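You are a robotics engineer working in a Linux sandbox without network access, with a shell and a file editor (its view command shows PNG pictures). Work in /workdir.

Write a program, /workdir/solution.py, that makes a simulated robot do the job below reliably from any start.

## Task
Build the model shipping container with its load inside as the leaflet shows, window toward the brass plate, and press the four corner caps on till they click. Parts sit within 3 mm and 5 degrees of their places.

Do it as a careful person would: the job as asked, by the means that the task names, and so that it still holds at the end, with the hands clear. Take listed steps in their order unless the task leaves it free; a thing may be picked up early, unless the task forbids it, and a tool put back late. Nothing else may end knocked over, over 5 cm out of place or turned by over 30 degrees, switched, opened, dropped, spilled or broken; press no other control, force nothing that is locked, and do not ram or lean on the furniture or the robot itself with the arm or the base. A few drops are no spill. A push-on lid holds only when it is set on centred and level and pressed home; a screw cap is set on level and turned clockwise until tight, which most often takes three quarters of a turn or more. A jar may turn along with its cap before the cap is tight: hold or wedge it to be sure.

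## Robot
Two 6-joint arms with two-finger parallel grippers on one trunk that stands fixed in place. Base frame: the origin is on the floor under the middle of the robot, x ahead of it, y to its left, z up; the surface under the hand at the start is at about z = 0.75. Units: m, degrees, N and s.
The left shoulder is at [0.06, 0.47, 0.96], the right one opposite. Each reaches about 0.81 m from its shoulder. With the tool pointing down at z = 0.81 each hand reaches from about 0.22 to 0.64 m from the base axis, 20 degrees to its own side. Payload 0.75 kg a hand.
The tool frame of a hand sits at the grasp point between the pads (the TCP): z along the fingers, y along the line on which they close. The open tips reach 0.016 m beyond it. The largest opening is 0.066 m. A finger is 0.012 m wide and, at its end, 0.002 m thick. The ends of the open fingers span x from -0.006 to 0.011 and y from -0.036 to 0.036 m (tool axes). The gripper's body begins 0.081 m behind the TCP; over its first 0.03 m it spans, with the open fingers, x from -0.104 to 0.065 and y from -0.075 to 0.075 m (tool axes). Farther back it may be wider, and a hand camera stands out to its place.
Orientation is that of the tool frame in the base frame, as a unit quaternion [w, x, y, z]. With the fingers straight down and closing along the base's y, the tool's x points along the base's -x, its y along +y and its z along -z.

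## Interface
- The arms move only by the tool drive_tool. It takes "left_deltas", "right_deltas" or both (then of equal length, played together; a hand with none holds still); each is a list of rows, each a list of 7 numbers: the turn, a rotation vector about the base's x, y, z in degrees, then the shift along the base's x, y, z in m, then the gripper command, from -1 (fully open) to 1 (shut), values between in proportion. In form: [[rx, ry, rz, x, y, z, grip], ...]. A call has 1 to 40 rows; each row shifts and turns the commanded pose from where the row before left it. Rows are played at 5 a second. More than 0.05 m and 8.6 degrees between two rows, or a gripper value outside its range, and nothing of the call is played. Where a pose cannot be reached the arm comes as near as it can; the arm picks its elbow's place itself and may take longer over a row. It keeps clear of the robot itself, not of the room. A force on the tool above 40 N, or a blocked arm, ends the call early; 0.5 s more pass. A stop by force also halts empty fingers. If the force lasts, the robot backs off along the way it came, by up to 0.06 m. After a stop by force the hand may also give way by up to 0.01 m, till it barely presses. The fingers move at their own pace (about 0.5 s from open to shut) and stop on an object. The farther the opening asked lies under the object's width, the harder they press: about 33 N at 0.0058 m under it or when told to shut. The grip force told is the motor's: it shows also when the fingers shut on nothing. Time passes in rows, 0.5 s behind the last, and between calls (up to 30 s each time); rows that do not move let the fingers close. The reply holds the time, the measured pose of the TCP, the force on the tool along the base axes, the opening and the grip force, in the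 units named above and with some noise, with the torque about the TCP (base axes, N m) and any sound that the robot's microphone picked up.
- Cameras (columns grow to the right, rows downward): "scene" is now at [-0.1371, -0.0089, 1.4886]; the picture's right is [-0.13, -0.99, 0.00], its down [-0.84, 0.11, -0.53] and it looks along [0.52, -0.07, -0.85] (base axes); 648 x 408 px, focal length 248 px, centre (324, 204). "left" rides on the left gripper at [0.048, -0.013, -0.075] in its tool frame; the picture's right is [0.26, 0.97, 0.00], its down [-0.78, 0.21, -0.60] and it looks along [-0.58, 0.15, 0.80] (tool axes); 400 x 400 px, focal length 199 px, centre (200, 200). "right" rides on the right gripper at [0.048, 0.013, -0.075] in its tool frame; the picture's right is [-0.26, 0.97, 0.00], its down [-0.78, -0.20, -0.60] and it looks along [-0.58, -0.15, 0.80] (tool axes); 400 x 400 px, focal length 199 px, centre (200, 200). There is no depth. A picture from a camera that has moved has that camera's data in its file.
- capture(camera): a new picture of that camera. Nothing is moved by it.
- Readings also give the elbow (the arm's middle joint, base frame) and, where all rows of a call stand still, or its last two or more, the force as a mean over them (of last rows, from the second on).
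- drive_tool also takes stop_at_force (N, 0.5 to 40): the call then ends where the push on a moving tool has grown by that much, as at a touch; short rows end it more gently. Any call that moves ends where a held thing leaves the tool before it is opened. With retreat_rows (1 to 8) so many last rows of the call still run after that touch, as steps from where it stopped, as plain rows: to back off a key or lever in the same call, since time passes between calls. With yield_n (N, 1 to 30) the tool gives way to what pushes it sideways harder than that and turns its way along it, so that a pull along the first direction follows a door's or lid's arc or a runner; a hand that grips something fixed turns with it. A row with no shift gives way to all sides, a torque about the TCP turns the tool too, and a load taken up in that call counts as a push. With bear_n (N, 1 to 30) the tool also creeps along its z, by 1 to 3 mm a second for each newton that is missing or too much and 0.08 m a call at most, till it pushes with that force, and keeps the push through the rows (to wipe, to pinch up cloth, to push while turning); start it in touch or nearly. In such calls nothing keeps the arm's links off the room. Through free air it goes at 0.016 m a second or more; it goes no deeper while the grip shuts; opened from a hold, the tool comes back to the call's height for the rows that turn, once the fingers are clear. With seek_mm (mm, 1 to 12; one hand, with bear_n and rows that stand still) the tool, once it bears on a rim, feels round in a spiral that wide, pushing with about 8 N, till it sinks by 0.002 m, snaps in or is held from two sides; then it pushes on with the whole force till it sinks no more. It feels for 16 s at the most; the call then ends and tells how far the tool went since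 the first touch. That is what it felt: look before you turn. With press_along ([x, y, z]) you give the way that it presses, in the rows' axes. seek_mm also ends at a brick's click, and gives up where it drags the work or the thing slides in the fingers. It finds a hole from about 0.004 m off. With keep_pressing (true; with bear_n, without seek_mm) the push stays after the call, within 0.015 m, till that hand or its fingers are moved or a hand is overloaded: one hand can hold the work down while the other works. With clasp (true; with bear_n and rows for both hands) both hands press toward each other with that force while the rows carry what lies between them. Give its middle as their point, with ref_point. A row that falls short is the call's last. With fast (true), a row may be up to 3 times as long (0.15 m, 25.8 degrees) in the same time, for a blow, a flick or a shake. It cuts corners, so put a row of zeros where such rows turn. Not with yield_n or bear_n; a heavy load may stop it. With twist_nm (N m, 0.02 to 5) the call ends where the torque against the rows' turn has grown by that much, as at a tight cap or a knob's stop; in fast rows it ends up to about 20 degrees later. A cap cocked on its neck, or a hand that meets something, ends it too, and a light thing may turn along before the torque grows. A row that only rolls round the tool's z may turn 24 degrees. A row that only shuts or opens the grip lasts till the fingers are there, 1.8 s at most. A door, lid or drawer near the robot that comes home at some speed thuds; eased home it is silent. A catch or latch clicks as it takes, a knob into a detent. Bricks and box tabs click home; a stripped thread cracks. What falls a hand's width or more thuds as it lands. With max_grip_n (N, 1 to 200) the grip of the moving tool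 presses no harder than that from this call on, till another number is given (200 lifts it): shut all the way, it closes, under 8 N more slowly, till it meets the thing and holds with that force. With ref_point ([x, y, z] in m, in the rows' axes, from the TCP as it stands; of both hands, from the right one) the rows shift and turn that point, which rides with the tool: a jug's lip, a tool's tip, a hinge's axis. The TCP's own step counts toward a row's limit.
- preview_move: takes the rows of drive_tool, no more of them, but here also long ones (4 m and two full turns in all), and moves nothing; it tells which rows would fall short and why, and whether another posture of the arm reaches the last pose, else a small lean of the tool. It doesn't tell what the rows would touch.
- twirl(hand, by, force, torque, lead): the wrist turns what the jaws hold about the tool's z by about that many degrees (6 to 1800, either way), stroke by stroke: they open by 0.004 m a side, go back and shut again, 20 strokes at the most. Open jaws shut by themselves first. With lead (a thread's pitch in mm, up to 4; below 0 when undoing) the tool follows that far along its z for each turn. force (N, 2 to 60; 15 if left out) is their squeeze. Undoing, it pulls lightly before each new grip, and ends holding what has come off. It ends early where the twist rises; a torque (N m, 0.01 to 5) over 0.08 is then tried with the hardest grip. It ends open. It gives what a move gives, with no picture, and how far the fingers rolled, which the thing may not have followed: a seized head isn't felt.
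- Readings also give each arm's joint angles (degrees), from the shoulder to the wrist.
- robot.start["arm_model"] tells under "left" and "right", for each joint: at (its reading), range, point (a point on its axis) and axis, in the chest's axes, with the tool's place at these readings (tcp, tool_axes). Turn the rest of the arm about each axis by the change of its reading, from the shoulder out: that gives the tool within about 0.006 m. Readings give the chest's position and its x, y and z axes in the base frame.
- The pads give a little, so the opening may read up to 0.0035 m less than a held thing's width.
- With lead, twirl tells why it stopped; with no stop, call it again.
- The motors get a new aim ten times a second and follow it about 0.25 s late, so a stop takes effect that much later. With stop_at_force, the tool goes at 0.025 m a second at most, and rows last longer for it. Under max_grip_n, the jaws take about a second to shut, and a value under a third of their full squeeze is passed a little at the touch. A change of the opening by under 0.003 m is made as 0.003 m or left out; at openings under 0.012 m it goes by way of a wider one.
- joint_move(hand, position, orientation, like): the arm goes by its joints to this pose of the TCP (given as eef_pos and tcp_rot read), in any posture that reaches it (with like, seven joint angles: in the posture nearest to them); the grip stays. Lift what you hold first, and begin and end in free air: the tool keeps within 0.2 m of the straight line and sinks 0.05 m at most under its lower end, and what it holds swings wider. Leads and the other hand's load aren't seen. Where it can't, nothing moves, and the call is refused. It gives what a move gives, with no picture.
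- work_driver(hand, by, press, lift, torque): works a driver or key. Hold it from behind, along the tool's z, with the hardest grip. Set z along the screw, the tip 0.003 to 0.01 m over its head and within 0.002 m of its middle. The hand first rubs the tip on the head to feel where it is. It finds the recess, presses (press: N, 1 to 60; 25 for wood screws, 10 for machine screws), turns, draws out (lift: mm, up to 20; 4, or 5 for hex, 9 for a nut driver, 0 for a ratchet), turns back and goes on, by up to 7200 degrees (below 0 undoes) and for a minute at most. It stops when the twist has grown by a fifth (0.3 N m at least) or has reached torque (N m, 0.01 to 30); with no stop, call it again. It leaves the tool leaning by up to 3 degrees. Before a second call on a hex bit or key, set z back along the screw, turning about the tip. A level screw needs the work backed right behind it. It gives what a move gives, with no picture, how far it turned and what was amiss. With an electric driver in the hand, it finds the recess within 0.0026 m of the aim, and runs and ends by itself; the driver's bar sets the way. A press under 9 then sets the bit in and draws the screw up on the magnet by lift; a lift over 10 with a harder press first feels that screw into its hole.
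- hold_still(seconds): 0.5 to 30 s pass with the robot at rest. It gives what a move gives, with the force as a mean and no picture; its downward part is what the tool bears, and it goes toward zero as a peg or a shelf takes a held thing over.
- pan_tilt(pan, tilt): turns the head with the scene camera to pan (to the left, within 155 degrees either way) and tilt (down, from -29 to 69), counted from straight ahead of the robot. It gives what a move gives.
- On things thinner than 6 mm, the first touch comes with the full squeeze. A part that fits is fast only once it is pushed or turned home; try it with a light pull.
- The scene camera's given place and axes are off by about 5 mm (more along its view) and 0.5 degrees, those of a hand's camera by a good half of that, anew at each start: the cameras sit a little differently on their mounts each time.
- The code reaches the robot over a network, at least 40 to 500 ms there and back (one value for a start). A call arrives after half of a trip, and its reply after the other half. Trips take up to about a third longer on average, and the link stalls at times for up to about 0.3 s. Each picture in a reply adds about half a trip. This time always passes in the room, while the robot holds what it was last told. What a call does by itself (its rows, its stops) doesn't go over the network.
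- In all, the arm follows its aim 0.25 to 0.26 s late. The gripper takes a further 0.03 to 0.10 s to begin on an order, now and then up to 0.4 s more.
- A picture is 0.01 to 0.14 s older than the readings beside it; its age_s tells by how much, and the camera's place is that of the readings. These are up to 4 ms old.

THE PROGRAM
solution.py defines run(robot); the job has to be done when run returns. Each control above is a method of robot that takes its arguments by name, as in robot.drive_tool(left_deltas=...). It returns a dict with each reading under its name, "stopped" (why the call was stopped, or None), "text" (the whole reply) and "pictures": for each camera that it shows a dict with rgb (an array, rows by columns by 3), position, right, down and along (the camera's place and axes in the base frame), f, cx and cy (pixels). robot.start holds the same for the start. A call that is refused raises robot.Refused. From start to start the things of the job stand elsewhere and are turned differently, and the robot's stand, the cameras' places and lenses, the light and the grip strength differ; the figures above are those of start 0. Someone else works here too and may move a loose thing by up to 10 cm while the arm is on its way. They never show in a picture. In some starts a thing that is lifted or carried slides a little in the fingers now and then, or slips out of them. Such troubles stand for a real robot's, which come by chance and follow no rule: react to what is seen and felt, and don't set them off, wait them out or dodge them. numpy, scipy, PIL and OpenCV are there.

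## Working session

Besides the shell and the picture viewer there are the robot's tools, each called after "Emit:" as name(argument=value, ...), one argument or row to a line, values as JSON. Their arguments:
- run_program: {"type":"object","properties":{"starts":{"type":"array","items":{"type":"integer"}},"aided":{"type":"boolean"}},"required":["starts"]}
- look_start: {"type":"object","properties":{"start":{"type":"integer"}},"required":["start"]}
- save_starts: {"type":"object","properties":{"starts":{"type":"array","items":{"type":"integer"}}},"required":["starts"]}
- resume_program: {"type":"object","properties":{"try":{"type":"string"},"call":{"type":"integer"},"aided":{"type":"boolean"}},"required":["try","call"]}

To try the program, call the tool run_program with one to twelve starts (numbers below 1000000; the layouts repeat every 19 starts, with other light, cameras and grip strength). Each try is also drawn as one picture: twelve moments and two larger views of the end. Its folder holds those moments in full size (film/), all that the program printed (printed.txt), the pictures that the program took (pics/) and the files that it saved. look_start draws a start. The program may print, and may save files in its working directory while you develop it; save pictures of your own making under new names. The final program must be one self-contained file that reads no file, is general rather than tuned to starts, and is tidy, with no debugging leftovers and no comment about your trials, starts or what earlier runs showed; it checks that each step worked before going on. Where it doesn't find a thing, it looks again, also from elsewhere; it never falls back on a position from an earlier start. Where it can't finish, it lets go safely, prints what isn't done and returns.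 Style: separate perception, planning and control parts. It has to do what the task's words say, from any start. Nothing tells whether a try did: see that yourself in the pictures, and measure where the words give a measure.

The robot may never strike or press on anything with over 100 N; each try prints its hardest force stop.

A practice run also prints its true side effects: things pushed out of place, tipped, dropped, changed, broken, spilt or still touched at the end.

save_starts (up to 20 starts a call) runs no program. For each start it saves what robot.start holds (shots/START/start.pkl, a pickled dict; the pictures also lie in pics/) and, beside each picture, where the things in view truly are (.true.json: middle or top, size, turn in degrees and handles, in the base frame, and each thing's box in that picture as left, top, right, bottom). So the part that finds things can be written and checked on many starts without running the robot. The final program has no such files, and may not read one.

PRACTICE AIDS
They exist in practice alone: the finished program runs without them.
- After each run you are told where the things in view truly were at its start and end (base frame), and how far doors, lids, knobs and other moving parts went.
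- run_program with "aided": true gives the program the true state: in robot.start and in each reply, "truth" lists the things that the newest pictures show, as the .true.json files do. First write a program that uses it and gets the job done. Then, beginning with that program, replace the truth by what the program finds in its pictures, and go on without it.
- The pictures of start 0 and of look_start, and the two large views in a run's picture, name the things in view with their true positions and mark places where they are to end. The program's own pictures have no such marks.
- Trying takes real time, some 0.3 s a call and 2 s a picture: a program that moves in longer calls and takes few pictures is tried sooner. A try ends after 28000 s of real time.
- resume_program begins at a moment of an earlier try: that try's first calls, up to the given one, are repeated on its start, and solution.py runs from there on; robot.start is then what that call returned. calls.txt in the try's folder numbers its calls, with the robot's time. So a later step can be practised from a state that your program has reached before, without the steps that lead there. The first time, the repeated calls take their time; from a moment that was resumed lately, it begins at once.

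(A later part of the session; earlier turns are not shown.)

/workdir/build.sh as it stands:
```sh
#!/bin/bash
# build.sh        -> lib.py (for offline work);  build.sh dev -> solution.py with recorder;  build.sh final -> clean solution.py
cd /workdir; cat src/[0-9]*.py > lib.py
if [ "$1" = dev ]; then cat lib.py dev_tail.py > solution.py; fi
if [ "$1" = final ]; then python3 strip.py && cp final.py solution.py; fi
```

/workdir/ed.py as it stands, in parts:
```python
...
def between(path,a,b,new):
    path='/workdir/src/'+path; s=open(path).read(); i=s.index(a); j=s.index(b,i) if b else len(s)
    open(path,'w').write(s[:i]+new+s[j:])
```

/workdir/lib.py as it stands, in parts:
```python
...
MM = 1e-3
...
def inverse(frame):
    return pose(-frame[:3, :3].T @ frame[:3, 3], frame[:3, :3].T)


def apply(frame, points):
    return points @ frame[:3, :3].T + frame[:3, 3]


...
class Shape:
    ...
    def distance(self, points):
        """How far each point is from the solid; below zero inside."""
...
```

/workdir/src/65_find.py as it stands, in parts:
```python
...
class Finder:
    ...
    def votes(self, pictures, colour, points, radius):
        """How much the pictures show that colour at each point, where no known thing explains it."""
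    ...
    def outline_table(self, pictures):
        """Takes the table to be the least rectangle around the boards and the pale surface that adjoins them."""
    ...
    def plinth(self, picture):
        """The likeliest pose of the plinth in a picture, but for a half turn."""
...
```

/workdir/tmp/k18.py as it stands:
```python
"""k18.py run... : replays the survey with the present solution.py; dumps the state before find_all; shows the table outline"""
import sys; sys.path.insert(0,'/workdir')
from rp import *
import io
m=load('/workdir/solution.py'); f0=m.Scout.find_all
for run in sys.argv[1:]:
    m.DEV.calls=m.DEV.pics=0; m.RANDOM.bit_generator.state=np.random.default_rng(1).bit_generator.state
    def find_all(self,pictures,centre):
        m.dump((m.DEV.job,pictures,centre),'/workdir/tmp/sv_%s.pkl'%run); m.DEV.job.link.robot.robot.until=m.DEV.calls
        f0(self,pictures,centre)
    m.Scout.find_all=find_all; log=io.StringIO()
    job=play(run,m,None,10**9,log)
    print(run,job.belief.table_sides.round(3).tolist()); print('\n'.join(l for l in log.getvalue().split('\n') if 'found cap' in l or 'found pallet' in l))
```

View /workdir/tmp/a.png

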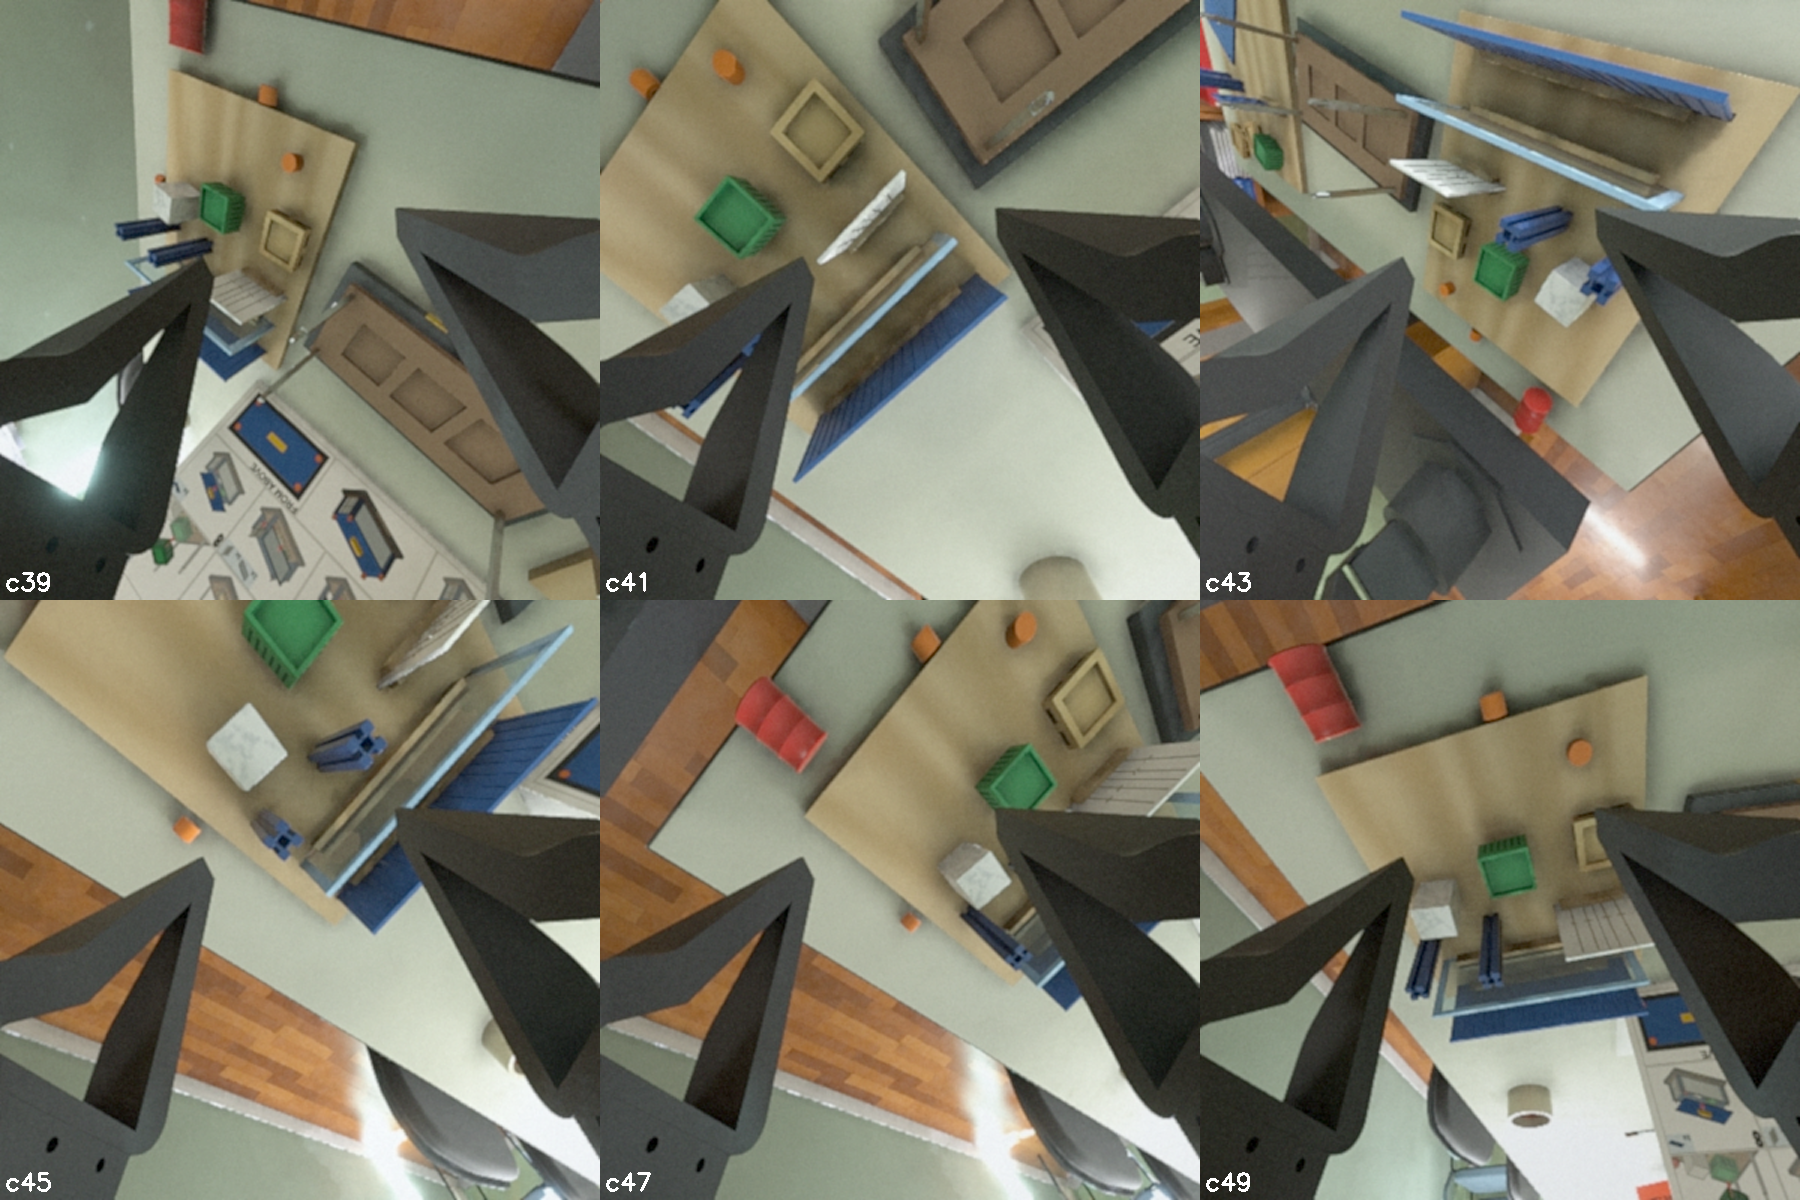

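```bash
cd /workdir; python3 - <<'EOF'
from ed import *
between('65_find.py','    def outline_table(self','    def plinth(self, picture)','''    def outline_table(self, pictures):
        """Takes the table to be the least rectangle around the things on it and the pale surface that adjoins them."""
        rows = len(np.unique(self.AREA[:, 0]))
        pale = np.uint8(self.votes(pictures, "table", self.AREA, 0) > 0.55).reshape(rows, -1)
        distances = np.min([thing.solid.distance(apply(inverse(thing.pose), self.AREA))
                            for thing in self.belief.things], 0).reshape(rows, -1)
        surface = cv2.morphologyEx(pale, cv2.MORPH_OPEN, np.ones((3, 3))) | (distances < 5 * MM)
        labels = cv2.connectedComponents(surface | (distances < 20 * MM))[1]
        patch = self.AREA[np.flatnonzero(surface & np.isin(labels, labels[distances < 5 * MM])), :2]
        self.belief.table_sides = ConvexHull(cv2.boxPoints(cv2.minAreaRect(np.float32(patch)))).equations

''')
EOF
./build.sh dev; (python3 tmp/k18.py 022_start75 022_start64 022_start65 > tmp/o1.txt 2>&1 &  python3 tmp/k18.py 021_start56 021_start59 021_start61 022_start70 > tmp/o2.txt 2>&1; wait); cat tmp/o1.txt tmp/o2.txt | cut -c1-200
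```

```text
022_start75 [[0.0, 1.0, -0.435], [1.0, -0.0, -0.715], [-1.0, -0.0, 0.215], [0.0, -1.0, -0.625]]
c49 p23 t101  found cap 1.010 0.938 [ 0.316 -0.321  0.768] 0.027
c49 p23 t101  found cap 0.978 0.876 [0.378 0.282 0.77 ] 0.013
c49 p23 t101  found cap 0.866 0.896 [ 0.419 -0.544  0.758] 90.031
c49 p23 t101  found cap 0.841 0.835 [ 0.272 -0.376  0.758] 89.976
c49 p23 t101  found pallet 0.990 0.893 [0.302 0.303 0.771] 0.059
c49 p23 t101  found pallet 0.976 0.887 [ 0.392 -0.307  0.77 ] 0.061
c49 p23 t101  found pallet 0.976 0.896 [0.334 0.218 0.771] 0.038
022_start64 [[-0.0, -1.0, -0.575], [1.0, -0.0, -0.715], [-1.0, 0.0, 0.255], [-0.0, 1.0, -0.495]]
c49 p23 t100  found cap 0.955 0.951 [ 0.369 -0.473  0.769] 0.019
c49 p23 t100  found cap 0.936 0.950 [0.468 0.245 0.768] 0.001
c49 p23 t100  found cap 0.946 0.938 [ 0.392 -0.433  0.769] 0.011
c49 p23 t100  found cap 0.943 0.908 [ 0.411 -0.204  0.758] 89.986
c49 p23 t100  found pallet 0.934 0.971 [ 0.436 -0.258  0.77 ] 0.025
c49 p23 t100  found pallet 0.916 0.952 [0.402 0.218 0.769] 0.021
c49 p23 t100  found pallet 0.836 0.877 [0.337 0.338 0.766] 22.101
022_start65 [[-0.0, -1.0, -0.575], [1.0, -0.0, -0.715], [-1.0, 0.0, 0.255], [-0.0, 1.0, -0.49]]
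c49 p23 t104  found cap 1.001 0.967 [0.444 0.25  0.768] 0.020
c49 p23 t104  found cap 0.874 0.949 [ 0.345 -0.358  0.769] 0.007
c49 p23 t104  found cap 0.845 0.958 [ 0.315 -0.296  0.758] 90.011
c49 p23 t104  found cap 0.831 0.873 [ 0.396 -0.463  0.769] 0.021
c49 p23 t104  found pallet 0.997 0.931 [ 0.439 -0.274  0.77 ] 0.033
c49 p23 t104  found pallet 0.988 0.910 [0.363 0.249 0.77 ] 0.015
c49 p23 t104  found pallet 0.971 0.851 [0.324 0.355 0.77 ] 0.022
021_start56 [[-1.0, -0.0, 0.21], [0.0, -1.0, -0.625], [0.0, 1.0, -0.44], [1.0, -0.0, -0.715]]
c49 p23 t102  found cap 1.074 0.925 [ 0.316 -0.322  0.769] 0.024
c49 p23 t102  found cap 1.003 0.871 [0.378 0.282 0.769] 0.025
c49 p23 t102  found cap 0.916 0.862 [ 0.42  -0.545  0.758] 90.004
c49 p23 t102  found cap 0.874 0.752 [ 0.274 -0.377  0.759] 18.971
c49 p23 t102  found pallet 1.023 0.894 [ 0.392 -0.307  0.77 ] 0.053
c49 p23 t102  found pallet 1.040 0.880 [0.302 0.303 0.77 ] 0.074
c49 p23 t102  found pallet 0.959 0.859 [0.334 0.218 0.77 ] 0.028
021_start59 [[-0.013, 1.0, -0.586], [1.0, 0.013, -0.72], [-1.0, -0.013, 0.257], [0.013, -1.0, -0.476]]
c49 p23 t100  found cap 1.126 0.917 [0.469 0.347 0.769] 0.014
c49 p23 t100  found cap 1.060 0.962 [ 0.347 -0.295  0.768] 0.018
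c49 p23 t100  found cap 1.104 0.874 [ 0.352 -0.356  0.768] 0.017
c49 p23 t100  found cap 1.002 0.902 [ 0.479 -0.373  0.768] 0.014
c49 p23 t100  found pallet 1.013 0.905 [ 0.427 -0.159  0.769] 0.032
c49 p23 t100  found pallet 1.035 0.865 [0.329 0.298 0.769] 0.065
c49 p23 t100  found pallet 0.933 0.868 [0.36  0.465 0.768] 20.418
021_start61 [[-1.0, -0.0, 0.255], [0.0, -1.0, -0.575], [0.0, 1.0, -0.49], [1.0, -0.0, -0.715]]
c49 p23 t97  found cap 0.929 0.970 [0.423 0.273 0.769] 0.026
c49 p23 t97  found cap 0.894 0.963 [ 0.369 -0.279  0.769] 0.012
c49 p23 t97  found cap 0.776 0.942 [ 0.385 -0.363  0.768] 0.011
c49 p23 t97  found cap 0.770 0.928 [ 0.39  -0.399  0.768] 0.003
c49 p23 t97  found pallet 0.941 0.944 [ 0.435 -0.258  0.77 ] 0.010
c49 p23 t97  found pallet 0.882 0.972 [0.52  0.139 0.77 ] 0.019
c49 p23 t97  found pallet 0.800 0.910 [0.408 0.345 0.77 ] 0.007
022_start70 [[-1.0, -0.0, 0.26], [0.0, -1.0, -0.575], [0.0, 1.0, -0.49], [1.0, -0.0, -0.715]]
c49 p23 t101  found cap 0.968 0.969 [ 0.375 -0.37   0.769] 0.006
c49 p23 t101  found cap 0.842 0.923 [ 0.37  -0.426  0.768] 0.022
c49 p23 t101  found cap 0.858 0.872 [ 0.321 -0.468  0.757] 0.036
c49 p23 t101  found pallet 0.993 0.896 [0.326 0.206 0.769] 21.150
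c49 p23 t101  found pallet 0.965 0.907 [ 0.339 -0.313  0.77 ] 0.034
c49 p23 t101  found pallet 0.917 0.859 [0.331 0.323 0.768] 21.313
```

```bash
cd /workdir && cat src/95_job.py && cat dev_tail.py && cat build.sh strip.py
```

```text
# ======================================================================================
# The job
# ======================================================================================

class Job:
    """Works through the leaflet."""

    ROUNDS, TROUBLES, FAILURES = 16, 5, 3

    def __init__(self, robot):
        self.belief = Belief()
        self.link, space = Link(robot, self.belief), Space(self.belief)
        self.arms = {hand: Arm(self.link, space, hand) for hand in self.belief.hands.values()}
        self.scout, self.planner = Scout(self.link, space, self.arms), Planner(space)
        self.fitter, self.steps, self.stand = Fitter(self.scout, self.planner), [], np.zeros(3)

    @property
    def seats(self):
        return [seat for step in self.steps for seat in step]

    def open_seats(self, kind=None):
        return [seat for seat in self.seats if not seat.part and kind in (None, seat.kind)]

    def spare_parts(self, kind):
        return [thing for thing in self.belief.all(kind) if all(thing is not seat.part for seat in self.seats)]

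    def draw_plinth_near(self):
        """Slides the plinth to where both arms reach all of it, unless it still stands there."""
        if norm(self.scout.plinth.middle - self.stand) < 20 * MM:
            return
        for _ in range(8):
            pull = Slider(self.belief, self.scout.plinth, self.open_seats()).choose(self.planner)
            if pull is None:
                break
            try:
                self.fitter.pull(*pull)
            except Trouble as trouble:
                print(f"While sliding the plinth, {trouble}.")
            self.scout.locate_plinth(pull[0].hand)
        self.stand = self.scout.plinth.middle

    def choose_part(self, seat):
        """The part for a seat: one that lies on the plinth and is in the way, or else the handiest."""
        parts, back = self.spare_parts(seat.kind), inverse(seat.plinth.pose)
        there = [part for part in parts if (np.abs(apply(back, part.middle)) < PLINTH.shape.high)[:2].all()]
        paired = [part for part, other in pair_up(parts, self.open_seats(seat.kind)) if other is seat]
        return (there + paired + parts)[0]

    def advance(self, thing, seat, troubles):
        """Moves a part to its seat, or a stage nearer to it, unless it has fallen into one."""
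        depth = 20 * MM if thing.kind in WALLS else 0
        for near in [near for near in self.scout.finder.seats if not near.part and near.meets(thing)]:
            self.belief.reframe(thing, min(thing.kind.turns, key=lambda step: norm(thing.pose @ step - near.place)))
            seat, depth = near, max((near.mouth - thing.pose)[2, 3], 0)
            if self.link.clicked if thing.kind is CAP else near.takes(thing, 1 + 0.15 * troubles):
                self.fitter.accept(thing, near)
                return
        thing.sure = False
        take, leave = self.planner.plan(thing, Station(thing.pose, thing.kind.turns, depth), seat, 0.7 * troubles)
        note("move", thing.kind.name, take.hand.name, thing.middle, tilt_of(thing.pose) / DEG, leave.station is seat)
        if self.fitter.take(thing, take, leave):
            eyes = self.fitter.deliver(thing, leave.station, leave.opening)
            if leave.station is seat and thing.kind is CAP:
                self.belief.put(thing, seat.plinth, seat.place, spread(1, 1, 0.5, 0.5))
                self.fitter.accept(thing, seat)
            elif leave.station is seat:
                self.fitter.verify(thing, seat, eyes)

    def recover(self, seat):
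        """After trouble: frees the hands, measures the model anew, and looks for what was lost."""
        lost = self.fitter.free_hands()
        with contextlib.suppress(Trouble):
            self.scout.locate_plinth(self.scout.hand_for(seat.place[:3, 3]))
        for kind, spot in lost:
            with contextlib.suppress(Trouble):
                self.scout.search(kind, spot)

    def fill(self, seat):
        """Tries to bring a part into a seat, each time a little differently."""
        troubles = 0
        for _ in range(self.ROUNDS):
            self.fitter.pushed.clear()
            try:
                self.draw_plinth_near()
                if not self.spare_parts(seat.kind) and not self.scout.search(seat.kind):
                    print(f"A {seat.kind.name} is nowhere to be seen.")
                    return
                thing = self.choose_part(seat)
                if thing.sure:
                    self.advance(thing, seat, troubles)
                else:
                    self.scout.refind(thing)
            except Trouble as trouble:
                print(f"Trouble: {trouble}.")
                troubles += 1
                self.recover(seat)
                self.square_posts([guide for guide in seat.guides if guide in self.fitter.pushed])
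            if seat.part or troubles == self.TROUBLES:
                return

    def review(self):
        """While the model is open, looks again at its parts that the latest pictures did not bear out."""
        for seat in self.seats if self.open_seats(ROOF) else []:
            if seat.part and seat.part.missed > 2:
                thing, seat.part = seat.part, None
                thing.sure = False
                try:
                    self.fitter.verify(thing, seat, [])
                except Trouble as trouble:
                    print(f"Trouble: {trouble}.")

    def square_posts(self, seats):
        """The walls may have twisted the posts in these seats on their rods."""
        for seat in [seat for seat in seats if seat.kind is POST]:
            for _ in range(2):
                try:
                    self.fitter.square(seat)
                    break
                except Trouble as trouble:
                    print(f"Trouble: {trouble}.")
                    self.recover(seat)

    def prepare(self):
        self.scout.survey()
        self.steps = leaflet(self.scout.plinth)

    def build(self):
        """Fills the seats in their order. One that fails is tried again after the others of its step."""
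        failed = []
        for _ in range(2 * len(self.seats)):
            self.scout.finder.seats = next((step for step in self.steps if not all(seat.part for seat in step)), [])
            seat = min((seat for seat in self.scout.finder.seats if not seat.part), key=failed.count, default=None)
            if seat is None or len(failed) == self.FAILURES:
                return
            if seat.kind is ROOF:
                self.square_posts(self.seats)
            self.fill(seat)
            failed += [] if seat.part else [seat]
            self.review()

    def finish(self):
        """Takes the hands clear and tells what is not done."""
        self.fitter.free_hands()
        for hand in self.arms:
            with contextlib.suppress(Trouble):
                self.scout.clear(hand)
        left = [seat.kind.name for seat in self.open_seats()] if self.steps else ["everything"]
        print("Not done: " + ", ".join(left) + "." if left else "The container is built.")


def run(robot):
    job = Job(robot)
    try:
        job.prepare()
        job.build()
    except Trouble as trouble:
        print(f"Giving up: {trouble}.")
    job.finish()


# ---------------------------------------------------------------- development recorder (not in the final program)
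import os, pickle, time, sys, traceback, types
cv2.setNumThreads(1)
RESUME = None
STOP_AFTER = None
DEV = types.SimpleNamespace(calls=0, pics=0, clock=0.0, log=None, stream=None, snaps=0, job=None, draw=True)
_G = globals()


def _fmt(v):
    if isinstance(v, np.ndarray):
        return np.array2string(v, precision=3 if np.abs(v).max(initial=0) < 0.8 else 2, suppress_small=True, max_line_width=300).replace('\n', '')
    if isinstance(v, (float, np.floating)):
        return '%.3f' % v
    return str(v)


def note(*items):
    if DEV.log and items[0]:
        DEV.log.write('c%d p%d t%.0f  ' % (DEV.calls, DEV.pics, DEV.clock) + ' '.join(map(_fmt, items)) + '\n'); DEV.log.flush()


_print = print
def print(*a):
    note('PRINT', *a); _print('c%d' % DEV.calls, *a)


def _named():
    out = {}
    for n, v in _G.items():
        if isinstance(v, (Kind, Shape, Fixture)) or (isinstance(v, type) and v.__module__ == Kind.__module__):
            out[n] = v
        if isinstance(v, Kind):
            for a in ('shape', 'solid', 'rack'):
                if hasattr(v, a): out[n + '.' + a] = getattr(v, a)
    return out


def dump(obj, path):
    ids = {id(v): n for n, v in _named().items()}
    class P(pickle.Pickler):
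        def persistent_id(self, o):
            if isinstance(o, Recorder): return 'ROBOT'
            return ids.get(id(o))
    with open(path, 'wb') as f: P(f).dump(obj)


def undump(path, robot=None):
    names = dict(_named(), ROBOT=robot)
    class U(pickle.Unpickler):
        def persistent_load(self, n): return names[n]
    return U(open(path, 'rb')).load()


class Recorder:
    def __init__(self, robot):
        self.robot, self.Refused, self.start = robot, robot.Refused, robot.start
    def __getattr__(self, control):
        def call(**kw):
            DEV.calls += 1
            try: r = getattr(self.robot, control)(**kw)
            except self.Refused as e:
                note('REFUSED', control, str(e)[:300]); raise
            DEV.clock = r.get('clock', DEV.clock)
            slim = {k: v for k, v in r.items() if k not in ('pictures', 'truth')}
            slim['pictures'] = {n: dict(p, rgb=cv2.imencode('.png', np.asarray(p['rgb'], np.uint8))[1]) for n, p in (r.get('pictures') or {}).items()}
            DEV.pics += len(slim['pictures'])
            if DEV.stream: pickle.dump((DEV.calls, control, kw, slim, r.get('truth')), DEV.stream); DEV.stream.flush()
            odd = [l for l in r['text'].splitlines() if not l.startswith(('left_', 'right_', 'clock', 'chest', 'head')) and control != 'capture']
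            odd = [l for l in odd if 'joints allow' not in l and 'stops so far' not in l]
            odd = [l for l in odd if l not in DEV.__dict__.setdefault('seen', {}) or any(w in l.lower() for w in ('click', 'thud', 'sound', 'stop', 'heard'))]
            for l in odd: DEV.seen[l] = 1
            if odd or r.get('stopped'): note('REPLY', control, r.get('stopped'), ' | '.join(odd)[:400])
            return r
        return call


def overlay(pic, traces, k=2):
    im = cv2.resize((255 * (pic.rgb / 255.) ** .7).astype(np.uint8), None, fx=k, fy=k, interpolation=cv2.INTER_CUBIC)
    for t in traces:
        t.locate()
        ok = np.abs(t.offsets) < .8 if hasattr(t, 'offsets') else np.ones(len(t.points), bool)
        for (x, y), o in zip((t.pixels + .5) * k - .5, ok):
            cv2.circle(im, (int(x * 16 + .5), int(y * 16 + .5)), 14, (255, 0, 255) if o and t.fit > .45 else (255, 0, 0) if t.fit > .45 else (255, 255, 0), -1, cv2.LINE_AA, 4)
    return im


_observe, _picture = Sight.observe, Sight.picture
def picture(self, data, hand=None):
    p = _picture(self, data, hand); p.number = DEV.pics; p.drawn = {}
    return p
def observe(self, pic, things=None):
    done = _observe(self, pic, things)
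    if getattr(pic, 'number', -9) >= DEV.pics - 1:
        note('  saw', pic.hand.name[0] if pic.hand else 's', ' '.join('%s%s:%.2f/%d' % (t.kind.name[:5], '*' if isinstance(t.parent, Hand) else '', tr.fit, len(tr.points)) for t, tr in done.items() if len(done) < 3 or tr.fit < .6 or t.kind is PLINTH or t.parent), len(done))
        pic.drawn.update(done)
        if DEV.draw:
            os.makedirs('ov', exist_ok=True)
            cv2.imwrite('ov/%03d.jpg' % pic.number, overlay(pic, [tr for t, tr in pic.drawn.items() if t in self.belief.things])[..., ::-1], [1, 88])
    return done
Sight.observe, Sight.picture = observe, picture


def snapshot(job):
    os.makedirs('snap', exist_ok=True)
    dump((job, DEV.calls, DEV.pics, RANDOM.bit_generator.state), 'snap/%04d.pkl' % DEV.calls)
    __import__('ctypes').CDLL('libc.so.6').malloc_trim(0)
    note('SNAP', DEV.calls, 'cpu', time.process_time())


_fill, _prepare = Job.fill, Job.prepare
def fill(self, seat):
    snapshot(self); note('=== FILL', seat.kind.name, seat.local[:3, 3], 'plinth', state_of(seat.plinth)[0])
    if STOP_AFTER is not None and sum(bool(s.part) for st in self.steps for s in st) >= STOP_AFTER: raise Trouble('dev stop')
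    _fill(self, seat)
def prepare(self):
    _prepare(self)
    for h in self.belief.hands.values():
        note('calib', h.name, h.parent.errors[:6] / DEG, h.parent.errors[6:] / MM, 'mount', twist_between(CAMERA_MOUNT[h.name], h.camera.local) / spread(1, 1, 1, 1), 'sd', np.sqrt(np.diag(self.belief.cov)[h.camera.slot]) / spread(1, 1, 1, 1))
Job.fill, Job.prepare = fill, prepare


def run(robot):
    DEV.log, DEV.stream = open('log.txt', 'w'), open('stream.pkl', 'wb')
    robot = Recorder(robot)
    pickle.dump((0, 'start', {}, {k: v for k, v in robot.start.items()}, None), DEV.stream)
    try:
        if RESUME:
            job, DEV.calls, DEV.pics, RANDOM.bit_generator.state = undump(RESUME, robot)
            if not hasattr(job.scout, 'usual'): job.scout.usual = {h: 0.85 for h in job.arms}
        else:
            job = Job(robot)
        DEV.job = job
        try:
            if not RESUME: job.prepare()
            job.build()
        except Trouble as trouble:
            print(f"Giving up: {trouble}.")
        job.finish()
    except Exception:
        print(traceback.format_exc()[-1500:])
    _print('calls', DEV.calls, 'pics', DEV.pics, 'clock', DEV.clock, 'cpu %.0f' % time.process_time())
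#!/bin/bash
# build.sh        -> lib.py (for offline work);  build.sh dev -> solution.py with recorder;  build.sh final -> clean solution.py
cd /workdir; cat src/[0-9]*.py > lib.py
if [ "$1" = dev ]; then cat lib.py dev_tail.py > solution.py; fi
if [ "$1" = final ]; then python3 strip.py && cp final.py solution.py; fi
"""lib.py -> final.py without the note() calls"""
import ast
src=open('/workdir/lib.py').read(); lines=src.split('\n'); drop=set()
for n in ast.walk(ast.parse(src)):
    if isinstance(n,ast.Expr) and isinstance(n.value,ast.Call) and getattr(n.value.func,'id','')=='note':
        drop|=set(range(n.lineno-1,n.end_lineno))
    if isinstance(n,ast.FunctionDef) and n.name=='note':
        drop|=set(range(n.lineno-1,n.end_lineno+2))
out='\n'.join(l for i,l in enumerate(lines) if i not in drop)
assert 'note(' not in out; ast.parse(out)
for i,l in enumerate(out.split('\n')):
    if len(l)>120: print('long',i+1,len(l))
open('/workdir/final.py','w').write(out)
```

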